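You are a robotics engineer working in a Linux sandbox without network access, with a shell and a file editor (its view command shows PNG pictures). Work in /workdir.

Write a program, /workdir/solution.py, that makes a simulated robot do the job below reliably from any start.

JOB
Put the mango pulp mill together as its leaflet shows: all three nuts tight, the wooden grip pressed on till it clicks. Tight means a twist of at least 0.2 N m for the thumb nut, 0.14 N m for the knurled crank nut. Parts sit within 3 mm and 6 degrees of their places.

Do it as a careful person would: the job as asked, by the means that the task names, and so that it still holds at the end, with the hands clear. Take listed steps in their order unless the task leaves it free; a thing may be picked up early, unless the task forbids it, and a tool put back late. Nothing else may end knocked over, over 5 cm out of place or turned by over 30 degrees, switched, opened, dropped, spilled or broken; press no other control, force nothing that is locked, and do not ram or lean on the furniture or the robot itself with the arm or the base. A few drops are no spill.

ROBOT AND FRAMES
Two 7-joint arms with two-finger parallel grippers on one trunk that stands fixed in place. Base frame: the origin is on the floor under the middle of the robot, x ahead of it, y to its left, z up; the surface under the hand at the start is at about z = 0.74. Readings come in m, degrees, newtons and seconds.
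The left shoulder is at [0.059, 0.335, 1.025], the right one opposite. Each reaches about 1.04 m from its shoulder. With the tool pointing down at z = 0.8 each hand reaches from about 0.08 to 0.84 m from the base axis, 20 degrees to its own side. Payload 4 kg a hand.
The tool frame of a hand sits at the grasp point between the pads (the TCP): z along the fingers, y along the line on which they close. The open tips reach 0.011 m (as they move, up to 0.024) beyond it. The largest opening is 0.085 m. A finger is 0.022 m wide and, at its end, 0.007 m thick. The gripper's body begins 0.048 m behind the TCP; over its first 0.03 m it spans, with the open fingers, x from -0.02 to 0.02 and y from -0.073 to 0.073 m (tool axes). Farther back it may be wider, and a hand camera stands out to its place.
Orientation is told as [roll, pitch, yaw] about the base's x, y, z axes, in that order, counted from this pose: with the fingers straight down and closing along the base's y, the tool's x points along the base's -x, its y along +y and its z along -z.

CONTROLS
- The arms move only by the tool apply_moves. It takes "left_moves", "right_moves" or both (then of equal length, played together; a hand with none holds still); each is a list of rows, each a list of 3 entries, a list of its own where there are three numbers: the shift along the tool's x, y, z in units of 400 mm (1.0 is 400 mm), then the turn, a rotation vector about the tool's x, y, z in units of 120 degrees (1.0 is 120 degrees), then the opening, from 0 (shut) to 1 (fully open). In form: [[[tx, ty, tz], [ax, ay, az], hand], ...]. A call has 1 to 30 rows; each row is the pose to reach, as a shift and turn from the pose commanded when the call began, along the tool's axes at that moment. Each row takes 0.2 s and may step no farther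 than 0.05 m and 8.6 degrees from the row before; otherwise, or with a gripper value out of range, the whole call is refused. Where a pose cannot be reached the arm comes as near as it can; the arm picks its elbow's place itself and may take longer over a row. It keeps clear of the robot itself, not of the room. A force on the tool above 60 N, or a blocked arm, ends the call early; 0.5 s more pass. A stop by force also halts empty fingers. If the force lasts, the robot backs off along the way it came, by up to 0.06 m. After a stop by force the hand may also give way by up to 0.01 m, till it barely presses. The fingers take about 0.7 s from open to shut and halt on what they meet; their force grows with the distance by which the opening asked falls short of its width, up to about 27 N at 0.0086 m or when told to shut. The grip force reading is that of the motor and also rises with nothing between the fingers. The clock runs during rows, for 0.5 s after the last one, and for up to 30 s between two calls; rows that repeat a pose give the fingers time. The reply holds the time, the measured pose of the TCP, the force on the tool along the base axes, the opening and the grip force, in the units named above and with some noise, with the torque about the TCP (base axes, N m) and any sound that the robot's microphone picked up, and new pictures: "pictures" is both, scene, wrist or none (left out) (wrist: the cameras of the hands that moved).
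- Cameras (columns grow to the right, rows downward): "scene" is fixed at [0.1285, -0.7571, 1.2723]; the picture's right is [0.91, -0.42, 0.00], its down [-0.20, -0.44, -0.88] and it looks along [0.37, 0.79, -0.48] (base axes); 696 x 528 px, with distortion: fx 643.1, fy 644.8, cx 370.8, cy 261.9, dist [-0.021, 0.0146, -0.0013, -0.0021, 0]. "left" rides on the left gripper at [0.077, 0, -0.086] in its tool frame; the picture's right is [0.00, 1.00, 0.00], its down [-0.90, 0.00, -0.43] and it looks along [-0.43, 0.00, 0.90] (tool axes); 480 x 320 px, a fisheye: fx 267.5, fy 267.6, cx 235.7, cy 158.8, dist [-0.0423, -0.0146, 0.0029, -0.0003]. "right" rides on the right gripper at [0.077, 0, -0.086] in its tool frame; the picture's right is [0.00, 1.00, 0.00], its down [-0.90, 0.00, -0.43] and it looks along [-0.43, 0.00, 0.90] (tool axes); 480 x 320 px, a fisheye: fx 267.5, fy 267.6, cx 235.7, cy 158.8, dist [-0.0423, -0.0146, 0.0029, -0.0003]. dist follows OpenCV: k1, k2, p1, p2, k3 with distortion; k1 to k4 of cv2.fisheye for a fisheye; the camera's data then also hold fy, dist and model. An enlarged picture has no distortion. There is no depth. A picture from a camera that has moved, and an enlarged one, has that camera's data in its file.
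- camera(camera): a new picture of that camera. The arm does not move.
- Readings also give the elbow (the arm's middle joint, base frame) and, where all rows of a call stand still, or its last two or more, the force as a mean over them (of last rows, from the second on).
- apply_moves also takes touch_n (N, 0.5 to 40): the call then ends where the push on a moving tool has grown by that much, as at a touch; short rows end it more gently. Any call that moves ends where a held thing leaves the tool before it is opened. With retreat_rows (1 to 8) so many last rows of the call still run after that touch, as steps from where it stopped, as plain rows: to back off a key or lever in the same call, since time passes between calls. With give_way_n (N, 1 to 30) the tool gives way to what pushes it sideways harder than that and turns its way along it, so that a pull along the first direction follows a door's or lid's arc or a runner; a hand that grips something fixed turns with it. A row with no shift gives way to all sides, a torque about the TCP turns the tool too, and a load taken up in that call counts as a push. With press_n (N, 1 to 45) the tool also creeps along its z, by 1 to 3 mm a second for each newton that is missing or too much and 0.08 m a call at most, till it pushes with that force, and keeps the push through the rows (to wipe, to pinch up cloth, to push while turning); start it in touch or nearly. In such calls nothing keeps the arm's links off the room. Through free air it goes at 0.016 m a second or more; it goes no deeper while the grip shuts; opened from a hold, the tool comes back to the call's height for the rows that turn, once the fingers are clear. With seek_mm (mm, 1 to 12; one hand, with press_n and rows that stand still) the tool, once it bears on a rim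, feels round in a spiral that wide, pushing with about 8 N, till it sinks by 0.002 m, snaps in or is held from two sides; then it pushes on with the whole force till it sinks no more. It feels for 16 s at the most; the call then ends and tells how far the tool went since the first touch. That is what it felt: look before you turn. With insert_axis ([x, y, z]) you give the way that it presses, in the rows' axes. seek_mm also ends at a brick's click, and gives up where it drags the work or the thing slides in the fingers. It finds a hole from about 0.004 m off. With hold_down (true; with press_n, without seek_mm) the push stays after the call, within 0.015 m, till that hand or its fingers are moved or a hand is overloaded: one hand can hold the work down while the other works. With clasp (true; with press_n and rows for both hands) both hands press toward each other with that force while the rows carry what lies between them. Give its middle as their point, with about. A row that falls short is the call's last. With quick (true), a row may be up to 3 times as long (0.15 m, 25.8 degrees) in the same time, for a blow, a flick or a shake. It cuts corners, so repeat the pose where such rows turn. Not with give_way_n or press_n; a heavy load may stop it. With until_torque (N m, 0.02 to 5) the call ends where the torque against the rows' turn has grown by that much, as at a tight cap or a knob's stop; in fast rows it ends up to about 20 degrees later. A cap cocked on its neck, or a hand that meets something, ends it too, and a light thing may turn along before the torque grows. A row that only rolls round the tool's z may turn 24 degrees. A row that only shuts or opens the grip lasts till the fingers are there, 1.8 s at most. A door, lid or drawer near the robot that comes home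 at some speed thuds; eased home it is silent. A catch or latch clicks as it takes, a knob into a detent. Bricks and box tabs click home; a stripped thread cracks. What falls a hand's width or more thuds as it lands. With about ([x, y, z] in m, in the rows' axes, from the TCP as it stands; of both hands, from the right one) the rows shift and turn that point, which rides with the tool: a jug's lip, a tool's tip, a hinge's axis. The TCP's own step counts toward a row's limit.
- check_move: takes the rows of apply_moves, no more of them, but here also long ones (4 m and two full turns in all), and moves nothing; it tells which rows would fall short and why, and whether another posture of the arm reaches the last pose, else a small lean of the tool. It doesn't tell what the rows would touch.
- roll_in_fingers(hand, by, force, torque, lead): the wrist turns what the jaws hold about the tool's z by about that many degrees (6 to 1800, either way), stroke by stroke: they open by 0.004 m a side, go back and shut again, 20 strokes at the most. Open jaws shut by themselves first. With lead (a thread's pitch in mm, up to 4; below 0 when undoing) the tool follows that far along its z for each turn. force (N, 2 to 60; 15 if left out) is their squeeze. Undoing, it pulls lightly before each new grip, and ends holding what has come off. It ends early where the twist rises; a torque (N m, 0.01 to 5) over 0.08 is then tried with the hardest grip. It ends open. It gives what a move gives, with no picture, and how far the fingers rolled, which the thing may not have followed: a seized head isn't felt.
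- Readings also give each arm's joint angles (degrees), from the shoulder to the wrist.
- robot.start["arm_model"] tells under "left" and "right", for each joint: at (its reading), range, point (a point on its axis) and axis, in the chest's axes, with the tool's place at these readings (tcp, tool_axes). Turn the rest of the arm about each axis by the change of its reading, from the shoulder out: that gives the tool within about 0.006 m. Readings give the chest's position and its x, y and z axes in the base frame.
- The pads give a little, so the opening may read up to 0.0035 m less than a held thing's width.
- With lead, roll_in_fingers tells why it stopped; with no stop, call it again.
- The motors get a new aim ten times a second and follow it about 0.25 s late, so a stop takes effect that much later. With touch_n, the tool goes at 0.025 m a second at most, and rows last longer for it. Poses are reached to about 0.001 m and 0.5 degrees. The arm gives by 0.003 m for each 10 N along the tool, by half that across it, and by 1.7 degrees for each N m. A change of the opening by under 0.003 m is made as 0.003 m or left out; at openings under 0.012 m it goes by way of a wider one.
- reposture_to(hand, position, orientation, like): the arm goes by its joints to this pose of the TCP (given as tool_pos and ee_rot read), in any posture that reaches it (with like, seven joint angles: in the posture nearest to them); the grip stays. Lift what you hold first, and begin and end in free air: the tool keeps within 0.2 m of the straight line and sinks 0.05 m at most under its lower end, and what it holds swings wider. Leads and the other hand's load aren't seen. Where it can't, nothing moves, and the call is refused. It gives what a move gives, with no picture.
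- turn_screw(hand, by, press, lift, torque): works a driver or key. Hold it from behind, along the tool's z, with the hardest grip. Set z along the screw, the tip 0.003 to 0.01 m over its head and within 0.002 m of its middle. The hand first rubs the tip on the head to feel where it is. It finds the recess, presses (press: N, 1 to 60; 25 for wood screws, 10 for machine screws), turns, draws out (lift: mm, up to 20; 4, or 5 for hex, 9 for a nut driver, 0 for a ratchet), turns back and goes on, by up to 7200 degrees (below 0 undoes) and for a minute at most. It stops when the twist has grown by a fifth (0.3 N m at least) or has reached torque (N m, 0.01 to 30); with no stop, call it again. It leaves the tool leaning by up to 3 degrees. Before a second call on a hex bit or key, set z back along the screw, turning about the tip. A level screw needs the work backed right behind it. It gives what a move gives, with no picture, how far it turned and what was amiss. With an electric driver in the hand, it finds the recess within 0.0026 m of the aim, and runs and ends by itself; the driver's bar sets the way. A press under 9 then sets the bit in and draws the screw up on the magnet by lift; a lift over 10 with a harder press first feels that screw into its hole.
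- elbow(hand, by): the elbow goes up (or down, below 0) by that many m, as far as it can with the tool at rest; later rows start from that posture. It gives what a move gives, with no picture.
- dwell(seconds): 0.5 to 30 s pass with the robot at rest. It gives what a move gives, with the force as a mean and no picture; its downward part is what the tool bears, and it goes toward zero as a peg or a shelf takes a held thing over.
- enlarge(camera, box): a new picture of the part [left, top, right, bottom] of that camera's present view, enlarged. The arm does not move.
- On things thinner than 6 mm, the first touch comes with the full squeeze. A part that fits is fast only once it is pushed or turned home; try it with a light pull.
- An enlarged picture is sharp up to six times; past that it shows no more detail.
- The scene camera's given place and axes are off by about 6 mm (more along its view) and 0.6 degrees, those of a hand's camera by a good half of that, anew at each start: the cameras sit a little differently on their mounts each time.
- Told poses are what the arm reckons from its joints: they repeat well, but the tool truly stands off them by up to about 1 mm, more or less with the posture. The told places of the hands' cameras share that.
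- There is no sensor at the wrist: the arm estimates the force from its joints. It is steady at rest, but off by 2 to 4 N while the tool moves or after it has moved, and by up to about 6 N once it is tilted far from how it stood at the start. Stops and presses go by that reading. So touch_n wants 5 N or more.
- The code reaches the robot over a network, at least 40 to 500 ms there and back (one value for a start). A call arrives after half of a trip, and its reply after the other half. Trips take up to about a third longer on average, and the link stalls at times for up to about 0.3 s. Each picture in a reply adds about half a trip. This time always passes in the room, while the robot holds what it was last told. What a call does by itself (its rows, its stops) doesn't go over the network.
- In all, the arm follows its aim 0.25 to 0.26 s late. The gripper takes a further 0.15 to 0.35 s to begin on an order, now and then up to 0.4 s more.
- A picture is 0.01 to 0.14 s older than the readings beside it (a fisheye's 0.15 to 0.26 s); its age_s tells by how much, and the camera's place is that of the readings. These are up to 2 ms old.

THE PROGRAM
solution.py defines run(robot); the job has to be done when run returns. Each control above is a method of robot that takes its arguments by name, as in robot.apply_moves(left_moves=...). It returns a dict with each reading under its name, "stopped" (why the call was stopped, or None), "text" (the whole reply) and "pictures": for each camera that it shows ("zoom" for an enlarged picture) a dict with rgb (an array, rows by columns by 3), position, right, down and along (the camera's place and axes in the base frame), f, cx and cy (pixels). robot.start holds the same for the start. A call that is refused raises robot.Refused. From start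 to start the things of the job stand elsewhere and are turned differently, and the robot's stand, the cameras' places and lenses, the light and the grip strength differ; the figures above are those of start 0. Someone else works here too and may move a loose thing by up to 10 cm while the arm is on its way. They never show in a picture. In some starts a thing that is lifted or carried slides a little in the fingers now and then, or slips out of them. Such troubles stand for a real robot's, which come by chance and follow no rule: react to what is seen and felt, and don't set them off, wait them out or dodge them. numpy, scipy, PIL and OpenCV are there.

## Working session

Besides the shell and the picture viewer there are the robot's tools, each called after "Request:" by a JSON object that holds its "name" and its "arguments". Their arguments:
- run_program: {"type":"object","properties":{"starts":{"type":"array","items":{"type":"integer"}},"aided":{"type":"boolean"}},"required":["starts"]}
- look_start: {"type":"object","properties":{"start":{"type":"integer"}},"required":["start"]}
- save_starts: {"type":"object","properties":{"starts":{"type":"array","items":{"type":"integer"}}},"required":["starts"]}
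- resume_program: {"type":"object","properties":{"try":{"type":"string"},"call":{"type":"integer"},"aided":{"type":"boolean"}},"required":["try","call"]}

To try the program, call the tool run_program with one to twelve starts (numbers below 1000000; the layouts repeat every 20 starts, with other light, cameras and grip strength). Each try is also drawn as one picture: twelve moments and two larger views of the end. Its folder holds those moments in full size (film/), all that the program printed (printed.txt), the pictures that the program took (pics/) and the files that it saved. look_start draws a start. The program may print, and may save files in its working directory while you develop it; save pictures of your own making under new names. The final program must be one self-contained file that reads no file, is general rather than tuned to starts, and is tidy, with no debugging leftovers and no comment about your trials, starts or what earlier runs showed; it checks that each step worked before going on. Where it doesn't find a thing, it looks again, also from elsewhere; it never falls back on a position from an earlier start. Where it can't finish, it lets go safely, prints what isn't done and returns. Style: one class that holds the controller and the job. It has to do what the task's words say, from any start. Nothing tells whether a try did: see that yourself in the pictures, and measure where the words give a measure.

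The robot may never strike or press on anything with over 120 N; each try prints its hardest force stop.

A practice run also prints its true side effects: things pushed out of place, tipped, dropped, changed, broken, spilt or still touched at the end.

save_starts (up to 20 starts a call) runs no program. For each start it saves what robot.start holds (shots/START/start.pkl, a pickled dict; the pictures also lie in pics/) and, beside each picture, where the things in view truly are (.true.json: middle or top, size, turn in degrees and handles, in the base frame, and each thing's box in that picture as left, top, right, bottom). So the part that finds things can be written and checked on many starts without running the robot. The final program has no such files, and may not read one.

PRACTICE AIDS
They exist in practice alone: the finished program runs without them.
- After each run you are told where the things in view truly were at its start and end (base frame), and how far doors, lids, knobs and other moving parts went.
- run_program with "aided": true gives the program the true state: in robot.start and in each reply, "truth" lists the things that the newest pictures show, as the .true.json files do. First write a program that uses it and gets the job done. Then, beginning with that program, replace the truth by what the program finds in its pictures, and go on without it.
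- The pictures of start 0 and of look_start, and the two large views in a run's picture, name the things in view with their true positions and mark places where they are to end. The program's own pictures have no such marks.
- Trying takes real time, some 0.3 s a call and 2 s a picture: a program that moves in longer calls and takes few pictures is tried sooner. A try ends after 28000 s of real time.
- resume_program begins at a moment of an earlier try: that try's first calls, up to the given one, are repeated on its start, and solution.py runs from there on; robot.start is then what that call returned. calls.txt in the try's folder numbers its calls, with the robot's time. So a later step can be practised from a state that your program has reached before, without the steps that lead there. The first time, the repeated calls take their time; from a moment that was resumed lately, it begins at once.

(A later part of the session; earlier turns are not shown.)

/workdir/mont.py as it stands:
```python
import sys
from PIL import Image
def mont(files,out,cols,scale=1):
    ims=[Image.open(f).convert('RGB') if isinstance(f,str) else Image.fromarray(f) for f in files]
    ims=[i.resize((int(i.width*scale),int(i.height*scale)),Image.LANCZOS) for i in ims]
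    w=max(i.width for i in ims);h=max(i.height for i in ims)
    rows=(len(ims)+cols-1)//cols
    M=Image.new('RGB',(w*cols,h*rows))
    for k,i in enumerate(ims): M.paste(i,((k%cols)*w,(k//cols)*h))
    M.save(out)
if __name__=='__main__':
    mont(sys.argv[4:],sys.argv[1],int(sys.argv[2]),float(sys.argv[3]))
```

```bash
cd /workdir; grep -a -E 'STEP|!!!' runs/026_start19/log.txt | cut -c1-220 | sed 's/STEP //; s/rolled None None//'
```

```text
eased A tool -55 Mz 0.25 nut-pad 97 lag 5 thumb -129.0 FL 2.9 
in tool -125 Mz 0.37 nut-pad 39 lag 6 thumb -129.0 FL 6.7 
in tool -145 Mz 0.34 nut-pad 35 lag 5 thumb -129.0 FL 7.3 
after dwell tool -165 Mz 0.14 nut-pad 35 lag 6 thumb -129.0 FL 5.3 
unload tool -157 Mz -0.03 nut-pad 35 lag 6 thumb -129.0 FL 0.7 
after unload tool 173 Mz 0.20 nut-pad 15 lag 5 thumb -129.0 FL 4.9 
after regrip tool -115 Mz 0.32 nut-pad -1 lag 6 thumb -129.0 FL 5.0 
on tool -140 Mz 0.36 nut-pad -19 lag 6 thumb -129.0 FL 6.6 
on tool -164 Mz 0.27 nut-pad -29 lag 6 thumb -129.0 FL 6.7 
eased B tool -55 Mz 0.00 nut-pad 94 lag 3 thumb -129.0 FL 1.4 
in tool -124 Mz 0.32 nut-pad 38 lag 3 thumb -129.0 FL 6.3 
in tool -144 Mz 0.50 nut-pad 36 lag 3 thumb -129.0 FL 6.4 
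after regrip tool -114 Mz 0.24 nut-pad 14 lag 3 thumb -129.0 FL 4.8 
on tool -140 Mz 0.31 nut-pad -10 lag 3 thumb -129.0 FL 6.2 
on tool -165 Mz 0.25 nut-pad -13 lag 3 thumb -129.0 FL 5.0 
eased C tool -55 Mz 0.16 nut-pad 92 lag 0 thumb -129.0 FL 1.8 
in tool -124 Mz 0.24 nut-pad 27 lag 0 thumb -129.0 FL 3.6 
in tool -145 Mz 0.32 nut-pad 10 lag 1 thumb -129.0 FL 4.5 
roll 0.25 tool 168 Mz 0.06 nut-pad -31 lag 0 thumb -129.0 FL 1.2 rolled 212.0 the twist at the wrist r
roll 0.25 tool 128 Mz 0.18 nut-pad -32 lag 0 thumb -129.0 FL 2.1 rolled 30.0 the twist at the wrist r
roll 0.35 tool 174 Mz 0.06 nut-pad -36 lag 0 thumb -129.0 FL 1.8 rolled 116.0 it turns too hard, or th
eased D tool -55 Mz 0.06 nut-pad 82 lag -4 thumb -129.0 FL 2.3 
in tool -125 Mz 0.40 nut-pad 35 lag -4 thumb -129.0 FL 7.2 
in tool -145 Mz 0.33 nut-pad 34 lag -4 thumb -129.0 FL 5.4 
roll 0.4 tool 127 Mz -0.02 nut-pad -30 lag -3 thumb -129.0 FL 2.5 rolled 230.0 it turns too hard, or th
roll 0.4 tool 165 Mz 0.01 nut-pad -35 lag -3 thumb -129.0 FL 3.4 rolled 117.0 it turns too hard, or th
thumb tool -150 Mz -0.15 nut-pad -35 lag -3 thumb -129.0 FL 2.9 
thumb on tool -160 Mz 0.32 nut-pad -35 lag -3 thumb -129.0 FL 2.9 
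thumb on tool -170 Mz 0.22 nut-pad -35 lag -3 thumb -129.0 FL 2.9 
thumb on tool -180 Mz 0.17 nut-pad -35 lag -3 thumb -129.0 FL 3.2 
thumb tool -168 Mz -0.21 nut-pad -35 lag -3 thumb -129.0 FL 3.2 
thumb tool -157 Mz -0.10 nut-pad -34 lag -3 thumb -129.0 FL 3.1 
thumb tool -144 Mz 0.05 nut-pad -35 lag -3 thumb -128.0 FL 3.1 
thumb tool -133 Mz -0.14 nut-pad -35 lag -3 thumb -127.0 FL 3.1 
thumb tool -120 Mz -0.21 nut-pad -35 lag -3 thumb -126.0 FL 3.2 
thumb tool -109 Mz -0.23 nut-pad -34 lag -3 thumb -126.0 FL 3.2 
thumb tool -97 Mz -0.24 nut-pad -34 lag -3 thumb -125.0 FL 3.2 
thumb tool -85 Mz -0.29 nut-pad -35 lag -3 thumb -124.0 FL 3.2 
thumb tool -73 Mz -0.16 nut-pad -35 lag -3 thumb -123.0 FL 3.2 
thumb tool -84 Mz 0.20 nut-pad -35 lag -3 thumb -124.0 FL 3.1 
thumb tool -96 Mz 0.08 nut-pad -35 lag -3 thumb -125.0 FL 3.2 
thumb tool -108 Mz 0.04 nut-pad -35 lag -3 thumb -125.0 FL 3.1 
thumb tool -120 Mz 0.24 nut-pad -35 lag -3 thumb -125.0 FL 3.1 
thumb tool -131 Mz 0.39 nut-pad -35 lag -3 thumb -126.0 FL 3.2 
thumb tool -144 Mz 0.12 nut-pad -35 lag -3 thumb -108.0 FL 2.8 
```

```bash
cd /workdir && grep -a -v STEP runs/026_start19/log.txt | tail -22 | cut -c1-250; ls runs/026_start19/pics | tail -4; python3 mont.py v/a.png 3 1 $(ls runs/026_start19/pics/*right*.png | tail -3) $(ls runs/026_start19/film/* | tail -3)
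```

```text
  #301 t1278 r apply  (427.8 11.8 958.2 | 0.2 -0.1 -150.2) F [2.2, 1.2, 0.0] Mz 0.11 w 38.4 j67 68 -4 el 188 -154 1385
  #302 t1279 r apply {'touch_n': 9} (427.6 11.3 940.1 | 0.2 -0.2 -150.2) F [-0.1, 1.5, 0.9] Mz 0.04 w 38.4 j67 66 -4 el 193 -149 1381
  #303 t1281 r apply  (428.5 9.6 940.8 | 0.3 0.1 -149.9) F [1.3, -0.5, -0.1] Mz -0.15 w 26.8 j67 65 -3 el 192 -151 1382
  #305 t1282 r apply  (429.8 9.7 940.9 | 0.2 0.5 -159.5) F [6.4, -2.4, 0.9] Mz 0.32 w 26.4 j67 65 -12 el 188 -148 1382
  #307 t1284 r apply  (428.0 9.4 940.9 | 0.4 0.4 -169.5) F [6.6, -4.8, 1.6] Mz 0.22 w 26.8 j67 66 -21 el 184 -142 1381
  #309 t1286 r apply  (427.6 10.4 940.9 | 0.6 0.2 -179.7) F [7.1, -8.1, 3.4] Mz 0.17 w 26.8 j67 66 -30 el 181 -136 1378
  #311 t1288 r apply  (426.1 11.2 940.7 | 0.9 0.0 -168.4) F [1.8, -7.7, 5.8] Mz -0.21 w 26.8 j67 66 -21 el 185 -141 1379
  #313 t1289 r apply  (427.2 11.0 940.1 | 0.4 0.1 -156.6) F [1.5, -6.3, 3.3] Mz -0.1 w 26.8 j67 65 -10 el 191 -149 1381
  #315 t1292 r apply  (429.0 12.0 939.0 | 0.4 0.2 -144.4) F [3.7, -4.3, 1.4] Mz 0.05 w 26.4 j67 65 1 el 197 -154 1382
  #317 t1293 r apply  (427.8 12.0 938.9 | 0.4 0.3 -132.7) F [4.7, -2.3, 0.3] Mz -0.14 w 26.8 j67 64 12 el 198 -158 1383
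  #319 t1295 r apply  (427.9 11.3 939.3 | 0.5 0.3 -120.2) F [6.3, -0.9, -3.8] Mz -0.21 w 26.8 j67 64 23 el 203 -165 1385
  #321 t1297 r apply  (428.9 11.0 939.7 | 0.4 0.1 -108.5) F [5.8, -1.5, -3.1] Mz -0.23 w 26.8 j67 64 33 el 208 -170 1385
  #323 t1299 r apply  (427.9 12.0 941.6 | 0.4 0.3 -96.7) F [7.9, 0.7, -4.0] Mz -0.24 w 26.8 j67 64 43 el 212 -177 1386
  #325 t1301 r apply  (429.1 10.8 941.9 | 0.9 0.2 -84.6) F [9.6, -0.1, -2.1] Mz -0.29 w 26.8 j67 64 54 el 216 -184 1387
  #327 t1303 r apply  (430.9 11.0 942.8 | 1.5 0.1 -73.0) F [13.3, 1.3, 1.0] Mz -0.16 w 26.0 j67 63 64 el 220 -190 1388
  #329 t1305 r apply  (427.9 9.5 942.5 | 1.2 0.2 -84.2) F [15.4, -2.3, 1.9] Mz 0.2 w 25.6 j67 63 55 el 212 -183 1389
  #331 t1306 r apply  (428.0 10.8 939.5 | 1.3 0.0 -96.4) F [14.7, -3.5, 2.9] Mz 0.08 w 26.0 j67 63 43 el 208 -175 1387
  #333 t1308 r apply  (425.7 12.7 939.7 | 1.3 0.4 -108.1) F [14.4, -1.9, -0.5] Mz 0.04 w 26.4 j67 63 32 el 203 -170 1387
  #335 t1310 r apply  (423.9 11.2 939.2 | 0.8 0.0 -119.6) F [6.9, -1.2, 0.8] Mz 0.24 w 26.4 j67 64 22 el 200 -165 1386
  #337 t1312 r apply  (420.6 11.2 939.3 | 0.3 -1.1 -131.0) F [-4.5, -5.6, 2.9] Mz 0.39 w 25.6 j67 66 12 el 199 -158 1383
  #339 t1314 r apply  (429.8 12.6 940.5 | 0.2 -0.6 -144.0) F [-2.5, 0.7, -1.6] Mz 0.12 w 0.0 j67 66 2 el 200 -152 1380
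  #341 t1315 r apply  (428.8 11.8 941.0 | -0.0 -0.2 -152.3) F [0.1, 2.2, -0.4] Mz 0.05 w 0.0 j67 66 -6 el 195 -151 1381 stopped in row 3 (right hand): the held thing left the tool; the commanded pose is now the measured one
433_right.json
433_right.png
435_right.json
435_right.png
```

View /workdir/v/a.png

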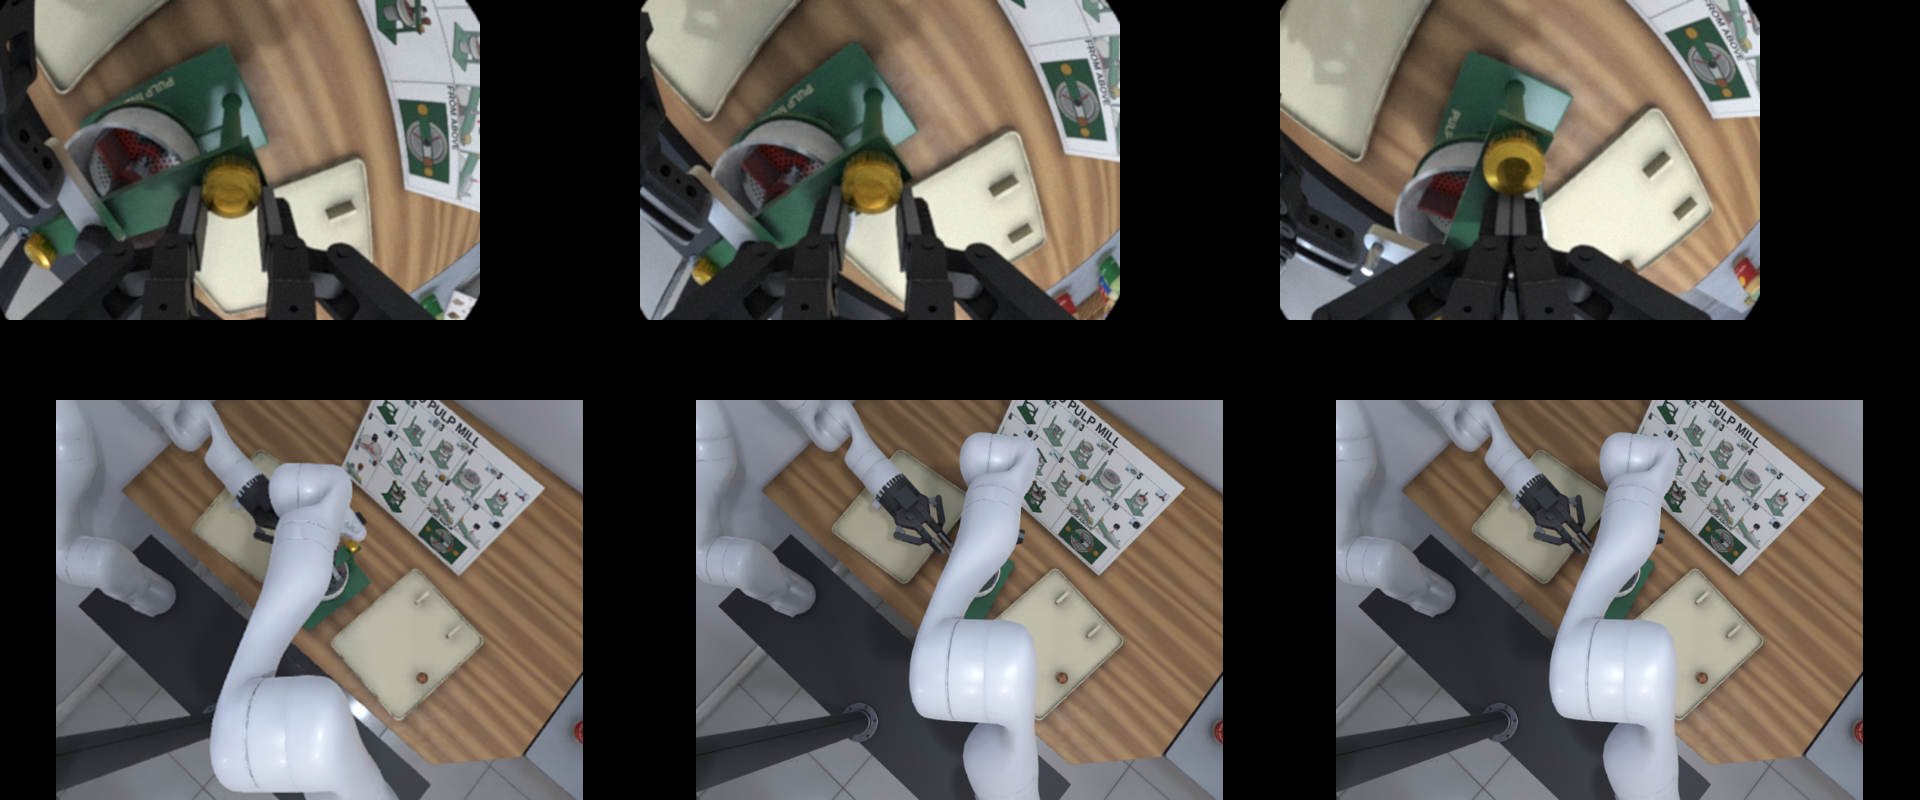

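```bash
cd /workdir && ls -la src dev && wc -l src/* && cat build.sh && cat src/a_geom.py
```

```text
dev:
total 188
drwxr-xr-x  2 agent agent 4096 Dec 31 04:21 .
drwxr-xr-x 11 agent agent 4096 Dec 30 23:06 ..
-rw-r--r--  1 agent agent 1418 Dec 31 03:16 c1.py
-rw-r--r--  1 agent agent 1418 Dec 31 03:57 c2.py
-rw-r--r--  1 agent agent 1656 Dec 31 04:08 c3.py
-rw-r--r--  1 agent agent 2303 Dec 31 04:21 c4.py
-rw-r--r--  1 agent agent 2148 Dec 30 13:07 cal_a.py
-rw-r--r--  1 agent agent 2030 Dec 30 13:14 cal_b.py
-rw-r--r--  1 agent agent 7685 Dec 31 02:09 dbg.py
-rw-r--r--  1 agent agent 1910 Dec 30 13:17 dims.py
-rw-r--r--  1 agent agent 1507 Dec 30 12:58 e1.py
-rw-r--r--  1 agent agent 1987 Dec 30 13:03 e2.py
-rw-r--r--  1 agent agent  990 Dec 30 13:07 e3.py
-rw-r--r--  1 agent agent  986 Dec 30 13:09 e4.py
-rw-r--r--  1 agent agent    1 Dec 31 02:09 empty.py
-rw-r--r--  1 agent agent  416 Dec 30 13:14 fcal.npy
-rw-r--r--  1 agent agent 1377 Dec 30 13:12 fing.py
-rw-r--r--  1 agent agent 1764 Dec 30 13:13 fing2.py
-rw-r--r--  1 agent agent 3042 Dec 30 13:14 fing3.py
-rw-r--r--  1 agent agent 3149 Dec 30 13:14 fing4.py
-rw-r--r--  1 agent agent  825 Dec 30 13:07 fit0.py
-rw-r--r--  1 agent agent 1112 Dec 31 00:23 held_stats.py
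-rw-r--r--  1 agent agent 1524 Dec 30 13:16 ld.py
-rw-r--r--  1 agent agent 2904 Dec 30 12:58 lib0.py
-rw-r--r--  1 agent agent  359 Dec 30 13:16 m1.py
-rw-r--r--  1 agent agent  738 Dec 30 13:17 m2.py
-rw-r--r--  1 agent agent 2624 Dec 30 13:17 m3.py
-rw-r--r--  1 agent agent 1568 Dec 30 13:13 meas.py
-rw-r--r--  1 agent agent 3834 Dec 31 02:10 mock.py
-rw-r--r--  1 agent agent 2695 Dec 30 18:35 p.py
-rw-r--r--  1 agent agent  785 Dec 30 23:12 refit.py
-rw-r--r--  1 agent agent  920 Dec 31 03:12 room.py
-rw-r--r--  1 agent agent  395 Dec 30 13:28 t1.py
-rw-r--r--  1 agent agent 1600 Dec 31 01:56 t_fall.py
-rw-r--r--  1 agent agent  782 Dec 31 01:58 t_fall2.py
-rw-r--r--  1 agent agent 1671 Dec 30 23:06 t_spot.py
-rw-r--r--  1 agent agent 3134 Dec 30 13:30 x1.py
-rw-r--r--  1 agent agent 1163 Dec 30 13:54 x2.py
-rw-r--r--  1 agent agent  701 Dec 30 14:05 x3.py
-rw-r--r--  1 agent agent 1264 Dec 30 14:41 x4.py
-rw-r--r--  1 agent agent 3378 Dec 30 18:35 x5.py
-rw-r--r--  1 agent agent  818 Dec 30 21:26 x6.py
-rw-r--r--  1 agent agent 2211 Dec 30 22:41 x7.py
-rw-r--r--  1 agent agent  236 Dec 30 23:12 y1.py
-rw-r--r--  1 agent agent 5018 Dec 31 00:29 z1.py

src:
total 92
drwxr-xr-x  2 agent agent  4096 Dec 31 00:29 .
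drwxr-xr-x 11 agent agent  4096 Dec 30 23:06 ..
-rw-r--r--  1 agent agent 18950 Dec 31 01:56 a_geom.py
-rw-r--r--  1 agent agent 13294 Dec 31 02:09 b_parts.py
-rw-r--r--  1 agent agent  1790 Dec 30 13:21 c_eyes.py
-rw-r--r--  1 agent agent 42437 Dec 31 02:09 d_job.py
  405 src/a_geom.py
  236 src/b_parts.py
   33 src/c_eyes.py
  817 src/d_job.py
 1491 total
#!/bin/bash
# usage: build.sh dev/x.py [state.pkl]
cd /workdir
cat src/[a-z]_*.py dev/dbg.py > solution.py
if [ -n "$2" ]; then echo "STATE='$(base64 -w0 $2)'" >> solution.py; else echo "STATE=None" >> solution.py; fi
cat $1 >> solution.py
python3 -m py_compile solution.py
"""Puts the mango pulp mill together as its leaflet shows.

Lengths are in mm and angles in degrees, except where the robot is spoken to.
Every part is found by fitting the edges of a solid model of it to a hand camera's picture.
"""
from contextlib import contextmanager
from functools import cached_property

import cv2
import numpy as np
from scipy.optimize import least_squares
from scipy.spatial.transform import Rotation

UP = np.array([0.0, 0.0, 1.0])
FINGERS_DOWN = np.diag([-1.0, 1.0, -1.0])


def wrap(angle, period=360.0):
    return (angle + period / 2) % period - period / 2


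def unit(v):
    return v / (np.linalg.norm(v, axis=-1, keepdims=True) + 1e-12)


def polar(radius, angle, z=0.0):
    return np.array([radius * np.cos(np.radians(angle)), radius * np.sin(np.radians(angle)), z])


class Pose:
    """A rigid placement: axes R (columns) and origin p."""

    def __init__(self, p=(0, 0, 0), R=None):
        self.p = np.array(p, float)
        self.R = np.eye(3) if R is None else np.array(R, float)

    @staticmethod
    def upright(p, yaw=0.0):
        return Pose(p, Rotation.from_euler('z', yaw, degrees=True).as_matrix())

    @staticmethod
    def tool(p, yaw=0.0, pitch=0.0, roll=0.0):
        """A tool pose, its angles counted as the robot tells them."""
        return Pose(p, Rotation.from_euler('xyz', [roll, pitch, yaw], degrees=True).as_matrix() @ FINGERS_DOWN)

    def __matmul__(self, other):
        return Pose(self(other.p), self.R @ other.R)

    def __call__(self, points):
        return np.asarray(points, float) @ self.R.T + self.p

    def inv(self):
        return Pose(-self.p @ self.R, self.R.T)

    def shifted(self, by):
        return Pose(self.p + by, self.R)

    def nudged(self, q, pivot=(0, 0, 0)):
        """Shifted by q[:3] along, and turned by q[3:] about, its own axes through pivot."""
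        turn = Rotation.from_rotvec(q[3:6], degrees=True).as_matrix()
        return self @ Pose(np.add(q[:3], pivot) - turn @ pivot, turn)

    def spun(self, angle, centre):
        """Turned about the vertical through centre."""
        return Pose.upright(centre, angle) @ self.shifted(-np.asarray(centre, float))

    @property
    def yaw(self):
        """The heading of the y axis less a quarter turn, which serves for tools and parts alike."""
        return np.degrees(np.arctan2(-self.R[0, 1], self.R[1, 1]))

    @property
    def tilt(self):
        return np.degrees(np.arccos(np.clip(self.R[2, 2], -1, 1)))


def in_polygon(u, v, polygon):
    inside = np.zeros(u.shape, bool)
    for (u0, v0), (u1, v1) in zip(polygon, np.roll(polygon, -1, 0)):
        if v0 != v1:
            inside ^= ((v0 > v) != (v1 > v)) & (u < u0 + (v - v0) * (u1 - u0) / (v1 - v0))
    return inside


def line_samples(a, b, outward, spacing=1.5, most=20):
    """Rows of point, tangent and outward direction along a straight edge."""
    a, b = np.asarray(a, float), np.asarray(b, float)
    n = int(np.clip(round(np.linalg.norm(b - a) / spacing), 1, most))
    points = a + ((np.arange(n) + 0.5) / n)[:, None] * (b - a)
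    return np.hstack([points, np.tile(np.r_[unit(b - a), unit(np.asarray(outward, float))], (n, 1))])


class Lathe:
    """A solid of revolution about a vertical axis; its (radius, z) profile runs anticlockwise."""

    def __init__(self, profile, at=(0, 0)):
        self.profile = np.array(profile, float)
        self.at = np.array([*at, 0.0])
        reach, heights = self.profile[:, 0].max(), self.profile[:, 1]
        self.low = self.at + [-reach, -reach, heights.min()]
        self.high = self.at + [reach, reach, heights.max()]

    def holds(self, points):
        points = points - self.at
        return in_polygon(np.hypot(points[:, 0], points[:, 1]), points[:, 2], self.profile)

    @cached_property
    def skin(self):
        """Points spread over the surface."""
        rings = np.vstack([np.linspace(a, b, int(np.linalg.norm(b - a) / 9) + 2)
                           for a, b in zip(self.profile, self.profile[1:])])
        return self.at + [polar(r, angle, z) for r, z in np.unique(rings, axis=0)
                          for angle in np.linspace(0, 360, 4 * int(r / 4 + 2), endpoint=False)]

    def edges(self, eye):
        """Samples of the outlines and sharp creases that face the eye."""
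        eye = eye - self.at
        step = np.roll(self.profile, -1, 0) - self.profile
        normals = unit(np.c_[step[:, 1], -step[:, 0]])
        rows = []
        for i, (r, z) in enumerate(self.profile):
            if r > 0:
                angle = np.linspace(0, 2 * np.pi, int(np.clip(r * 4, 20, 72)), endpoint=False)
                radial = np.c_[np.cos(angle), np.sin(angle), 0 * angle]
                points = r * radial + z * UP
                faces = [normals[k, 0] * radial + normals[k, 1] * UP for k in (i - 1, i)]
                front = [((eye - points) * face).sum(1) > 0 for face in faces]
                convex = step[i - 1, 0] * step[i, 1] > step[i - 1, 1] * step[i, 0]
                sharp = normals[i - 1] @ normals[i] < 0.75
                keep = (convex & (front[0] != front[1])) | (sharp & front[0] & front[1])
                rows.append(np.c_[points, np.cross(UP, radial), unit(faces[0] + faces[1])][keep])
            (dr, dz), (nr, nz) = step[i], normals[i]
            if dz > 0.5:
                cosine = (r + dr * (eye[2] - z) / dz) / (np.hypot(*eye[:2]) + 1e-9)
                for side in (-1, 1) if abs(cosine) < 1 else ():
                    radial = polar(1, np.degrees(np.arctan2(eye[1], eye[0]) + side * np.arccos(cosine)))
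                    rows.append(line_samples(r * radial + z * UP, (r + dr) * radial + (z + dz) * UP,
                                             nr * radial + nz * UP))
        rows = np.vstack(rows)
        rows[:, :3] += self.at
        return rows


class Prism:
    """A flat solid between two heights; its outline runs anticlockwise and its holes clockwise."""

    def __init__(self, outline, bottom, top, holes=()):
        self.loops = [np.array(loop, float) for loop in (outline, *holes)]
        self.low = np.r_[self.loops[0].min(0), bottom]
        self.high = np.r_[self.loops[0].max(0), top]

    def holds(self, points):
        return np.logical_xor.reduce([in_polygon(points[:, 0], points[:, 1], loop) for loop in self.loops])

    @cached_property
    def skin(self):
        loop = self.loops[0]
        rim = np.vstack([np.linspace(a, b, int(np.linalg.norm(b - a) / 7) + 1, endpoint=False)
                         for a, b in zip(loop, np.roll(loop, -1, 0))])
        return np.vstack([np.c_[rim, np.full(len(rim), z)] for z in (self.low[2], self.high[2])])

    def edges(self, eye):
        rows = []
        bottom, top = self.low[2], self.high[2]
        for loop in self.loops:
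            ahead = np.roll(loop, -1, 0)
            normals = unit(np.c_[(ahead - loop)[:, 1], (loop - ahead)[:, 0], np.zeros(len(loop))])
            front = ((eye[:2] - loop) * normals[:, :2]).sum(1) > 0
            for i, (a, b) in enumerate(zip(loop, ahead)):
                for z, way in ((top, 1), (bottom, -1)):
                    if front[i] or (eye[2] - z) * way > 0:
                        rows.append(line_samples([*a, z], [*b, z], normals[i] + way * UP, most=30))
                if front[i] != front[i - 1] and loop is self.loops[0]:
                    rows.append(line_samples([*a, bottom], [*a, top], normals[i] + normals[i - 1]))
        return np.vstack(rows)


def box(x0, x1, y0, y1, z0, z1, yaw=0.0):
    outline = Pose.upright((0, 0, 0), yaw)([(x0, y0, 0), (x1, y0, 0), (x1, y1, 0), (x0, y1, 0)])
    return Prism(outline[:, :2], z0, z1)


def hole(x, radius, sides=20, phase=0.0):
    return [polar(radius, phase - 360 * k / sides)[:2] + (x, 0) for k in range(sides)]


def corners(solids):
    return np.vstack([np.stack(np.meshgrid(*zip(solid.low, solid.high)), -1).reshape(-1, 3) for solid in solids])


def skin_of(bodies):
    """Points spread over bodies, a list of (solids, pose)."""
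    return np.vstack([pose(solid.skin) for solids, pose in bodies for solid in solids])


def is_hidden(points, eye, bodies):
    """Which points are hidden from the eye by bodies."""
    steps = np.r_[np.arange(0.8, 20, 1.2), np.arange(20, 190, 2.5)]
    ahead = points[:, None] + steps[:, None] * unit(eye - points)[:, None]
    clear = steps < np.linalg.norm(eye - points, axis=1)[:, None] - 25
    hidden = np.zeros(len(points), bool)
    for solids, pose in bodies:
        local = pose.inv()(ahead)
        for solid in solids:
            rows, columns = np.nonzero(clear & (local > solid.low).all(2) & (local < solid.high).all(2))
            hidden[rows[solid.holds(local[rows, columns])]] = True
    return hidden


def visible_edges(solids, pose, eye, others=()):
    """Edge samples of solids at pose, in their own frame, that neither they nor others hide."""
    rows = np.vstack([solid.edges(pose.inv()(eye)) for solid in solids])
    return rows[~is_hidden(pose(rows[:, :3] + 0.35 * rows[:, 6:]), eye, [(solids, pose), *others])]


def tip_reach(opening):
    """How far the fingertips stand beyond the TCP at this opening."""
    return -30.4 + 0.97 * np.sqrt(57.15 ** 2 - (opening / 2 - 5) ** 2)


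def gripper_solids(opening):
    tip, half = tip_reach(opening), opening / 2
    solids = [box(-16, 16, -38, 38, -120, -49)]
    for side in (-1, 1):
        for x, y0, y1, z0, z1 in ((12, -0.6, 9, tip - 38, tip + 0.8), (9, 6, 15, tip - 38, tip - 6),
                                  (15, 1, 24, tip - 50, tip - 36), (21, 2, 40, -120, tip - 50)):
            solids.append(box(-x, x, *sorted((side * (half + y0), side * (half + y1))), z0, z1))
    return solids


CAMERA_AND_WRIST = [box(-58, 98, -25, 25, -300, -64), box(-45, 45, -45, 45, -300, -85)]


def clearance(tool, opening, points):
    """The least gap between the hand, with its camera and wrist, and some points."""
    local = tool.inv()(points)
    local = local[(np.abs(local[:, :2]) < 115).all(1)]
    return min(np.linalg.norm(local - np.clip(local, solid.low, solid.high), axis=1).min(initial=99)
               for solid in gripper_solids(opening) + CAMERA_AND_WRIST)


def lowest_tip(tool, opening):
    return tool([(x, y, tip_reach(opening)) for x in (-11, 11) for y in (-opening / 2 - 7, opening / 2 + 7)])[:, 2].min()


def gripper_outline(opening):
    """Edge samples of the open pads and the palm as the hand's own camera sees them, in the tool frame."""
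    tip, rows = tip_reach(opening), []
    for s in (-1, 1):
        y = s * opening / 2
        for a, b, outward, spacing in (((-11, y, tip - 33), (-11, y, tip - 6), (-1, 0, 0), 1.7),
                                       ((-6, y, tip), (6, y, tip), UP, 1.5),
                                       ((9.86, y + s * 1.3, tip - 2), (9.86, y + s * 5.2, tip - 2), UP, 0.5),
                                       ((14.29, s * 8.3, -50.44), (14.29, s * 13.5, -50.44), UP, 0.5),
                                       ((14.29, s * 1.3, -52.08), (14.29, s * 6.2, -50.74), UP, 0.5),
                                       ((14.29, s * 14.43, -51), (14.29, s * 14.43, -52.3), (0, s, 0), 0.2)):
            rows.append(line_samples(a, b, outward, spacing))
    return np.vstack(rows)


class View:
    """An undistorted picture, the pose of the camera that took it, and the gripper that shows in it."""

    def __init__(self, picture, camera, tool, opening):
        self.rgb = picture['rgb'].astype(np.float32)
        self.f, self.centre = picture['f'], np.array([picture['cx'], picture['cy']])
        self.camera, self.tool = camera, tool
        self.gripper = (gripper_solids(opening), tool)
        self.smooth = {}

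    def project(self, points):
        v = (points - self.camera.p) @ self.camera.R
        return v[..., :2] / np.maximum(v[..., 2:], 1) * self.f + self.centre

    def on_plane(self, pixels, z):
        rays = np.concatenate([(pixels - self.centre) / self.f, np.ones_like(pixels[..., :1])], -1) @ self.camera.R.T
        return self.camera.p + rays * (z - self.camera.p[2]) / np.minimum(rays[..., 2:], -0.05)

    def along_sight(self, point, rise):
        """The shift that raises a point by rise and leaves it at its pixel."""
        sight = point - self.camera.p
        return sight * rise / sight[2]

    def shows(self, pixels, margin=3):
        return (pixels > margin).all(-1) & (pixels < np.array(self.rgb.shape[1::-1]) - 1 - margin).all(-1)

    def scale(self, point):
        """Pixels for each mm at this point."""
        return self.f / max(20.0, (point - self.camera.p) @ self.camera.R[:, 2])

    def colours(self, pixels, blur=0.8):
        if blur not in self.smooth:
            self.smooth[blur] = cv2.GaussianBlur(self.rgb, (0, 0), blur)
        flat = pixels.reshape(-1, 2).astype(np.float32)
        padded = np.resize(flat, (len(flat) // 1024 + 1, 1024, 2)) if len(flat) else np.zeros((1, 1, 2), np.float32)
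        found = cv2.remap(self.smooth[blur], padded, None, cv2.INTER_LINEAR, borderMode=cv2.BORDER_REPLICATE)
        return found.reshape(-1, 3)[:len(flat)].reshape(*pixels.shape[:-1], 3)

    def lay(self, rows, pose):
        """Pixels of edge samples, and the edges' outward normals there."""
        pixels = self.project(pose(rows[:, :3]))
        along = unit(self.project(pose(rows[:, :3] + 0.1 * rows[:, 3:6])) - pixels)
        normals = np.c_[-along[:, 1], along[:, 0]]
        outward = self.project(pose(rows[:, :3] + 0.1 * rows[:, 6:])) - pixels
        return pixels, normals * np.where((outward * normals).sum(1) < 0, -1, 1)[:, None]

    def contrast(self, pixels, normals, gap):
        """How clearly an edge runs across normals at these pixels, from 0 to 1."""
        blur = round(max(0.8, gap * 0.6), 1)
        across = np.c_[-normals[..., 1], normals[..., 0]]
        a, b, c, d = (self.colours(pixels + gap * way, blur) for way in (normals, -normals, across, -across))
        step = np.abs(a - b).mean(-1) - 0.7 * np.abs(c - d).mean(-1)
        return np.tanh(np.maximum(step, 0) / (0.1 * (a + b).mean(-1) + 3)) * self.shows(pixels)

    def nearest_edges(self, pixels, normals, reach):
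        """Offsets along normals of the likeliest edge within reach of each pixel, and its weight."""
        offsets = np.arange(-np.ceil(reach) - 1, np.ceil(reach) + 1.1, 0.5)
        along = np.c_[-normals[:, 1], normals[:, 0]]
        line = pixels[:, None] + offsets[:, None] * normals[:, None]
        profile = np.mean([self.colours(line + k * along[:, None]) for k in (-1.5, 0, 1.5)], 0)
        slope = np.linalg.norm(profile[:, 2:] - profile[:, :-2], axis=2)
        slope /= 0.02 * profile.mean((1, 2))[:, None] + 1.2
        before, here, after = slope[:, :-2], slope[:, 1:-1], slope[:, 2:]
        offsets = offsets[2:-2]
        merit = (here >= before) * (here > after) * (here > 1) * here ** 0.7 * np.exp(-(offsets / reach) ** 2)
        rows, best = np.arange(len(pixels)), merit.argmax(1)
        a, b, c = before[rows, best], here[rows, best], after[rows, best]
        found = offsets[best] + 0.25 * (a - c) / np.minimum(a - 2 * b + c, -1e-6)
        weight = (merit[rows, best] > 0) * np.minimum(1, b / 4) * self.shows(pixels)
        return np.clip(found, -reach - 1, reach + 1), weight


class Fit:
    """A fitted pose; support is the share of the model's visible edges that the picture bears out."""

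    def __init__(self, pose, support, count):
        self.pose, self.support, self.count = pose, support, count


def edge_score(view, solids, pose, others=()):
    """How clearly the edges of solids at pose show in the view, within about a mm."""
    rows = visible_edges(solids, pose, view.camera.p, [view.gripper, *others])
    return view.contrast(*view.lay(rows, pose), max(1.2, view.scale(pose.p))).sum() / (len(rows) + 1)


def slide_search(view, solids, pose, span, others=(), ways=np.eye(3)[:2], turns=(0.0,), centre=None):
    """The pose whose edges match best: within span along ways, and spun about centre by one of turns."""
    scale = view.scale(pose.p)
    step = max(span / 14, 1.2 / scale)
    ticks = np.arange(-np.floor(span / step), np.floor(span / step) + 1) * step
    shifts = np.stack(np.meshgrid(*[ticks] * len(ways)), -1).reshape(-1, len(ways)) @ ways
    best = (-1.0, pose)
    for turn in turns:
        turned = pose.spun(turn, pose.p if centre is None else centre)
        rows = visible_edges(solids, turned, view.camera.p, [view.gripper, *others])
        rows = rows[view.shows(view.project(turned(rows[:, :3])))]
        if len(rows) < 8:
            continue
        rows = rows[::len(rows) // 160 + 1]
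        normals = np.tile(view.lay(rows, turned)[1], (len(shifts), 1))
        pixels = view.project(turned(rows[:, :3]) + shifts[:, None]).reshape(-1, 2)
        score = view.contrast(pixels, normals, max(1.2, 0.6 * step * scale)).reshape(len(shifts), -1).mean(1)
        if score.max() > best[0]:
            best = (score.max(), turned.shifted(shifts[score.argmax()]))
    return best[1]


def fit_edges(views, solids, pose, spread, others=(), pivot=(0, 0, 0), reaches=(1.6, 1.0, 0.6, 0.4), prior=None):
    """Fits solids to the edges in views, starting from pose.

    spread tells how far each of the three shifts and three turns may differ from prior; 0 fixes it.
    """
    prior = prior or pose
    free = np.array(spread) > 0
    stiffness = 4 / np.array(spread, float)[free] ** 2
    offset = prior.inv() @ pose
    q = np.r_[offset(pivot) - pivot, Rotation.from_matrix(offset.R).as_rotvec(degrees=True)]

    def misses(values):
        at = prior.nudged(values, pivot)
        return np.concatenate([((view.project(at(points)) - found) * normals).sum(1) / tolerance
                               for view, points, found, normals, tolerance in matches])

    for reach in reaches:
        matches, weights = [], np.zeros(0)
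        for view in views:
            rows = visible_edges(solids, pose, view.camera.p, [view.gripper, *others])
            rows = rows[view.shows(view.project(pose(rows[:, :3])))]
            if len(rows):
                pixels, normals = view.lay(rows, pose)
                width = max(2.0, reach * view.scale(pose(rows[:, :3].mean(0))))
                offsets, weight = view.nearest_edges(pixels, normals, width)
                matches.append((view, rows[:, :3], pixels + offsets[:, None] * normals, normals, 0.35 * width))
                weights = np.r_[weights, weight]
        if not matches:
            return Fit(pose, 0.0, 0)
        miss = misses(q)
        slopes = np.array([(misses(q + 0.01 * way) - miss) / 0.01 for way in np.eye(6)])[free]
        for _ in range(8):
            pulls = slopes * weights / (1 + miss ** 2)
            step = -np.linalg.solve(pulls @ slopes.T + np.diag(stiffness), pulls @ miss + stiffness * q[free])
            q[free] += step
            miss = miss + step @ slopes
        pose = prior.nudged(q, pivot)
    return Fit(pose, np.mean((np.abs(miss) < 1.8) & (weights > 0.25)), len(miss))
```

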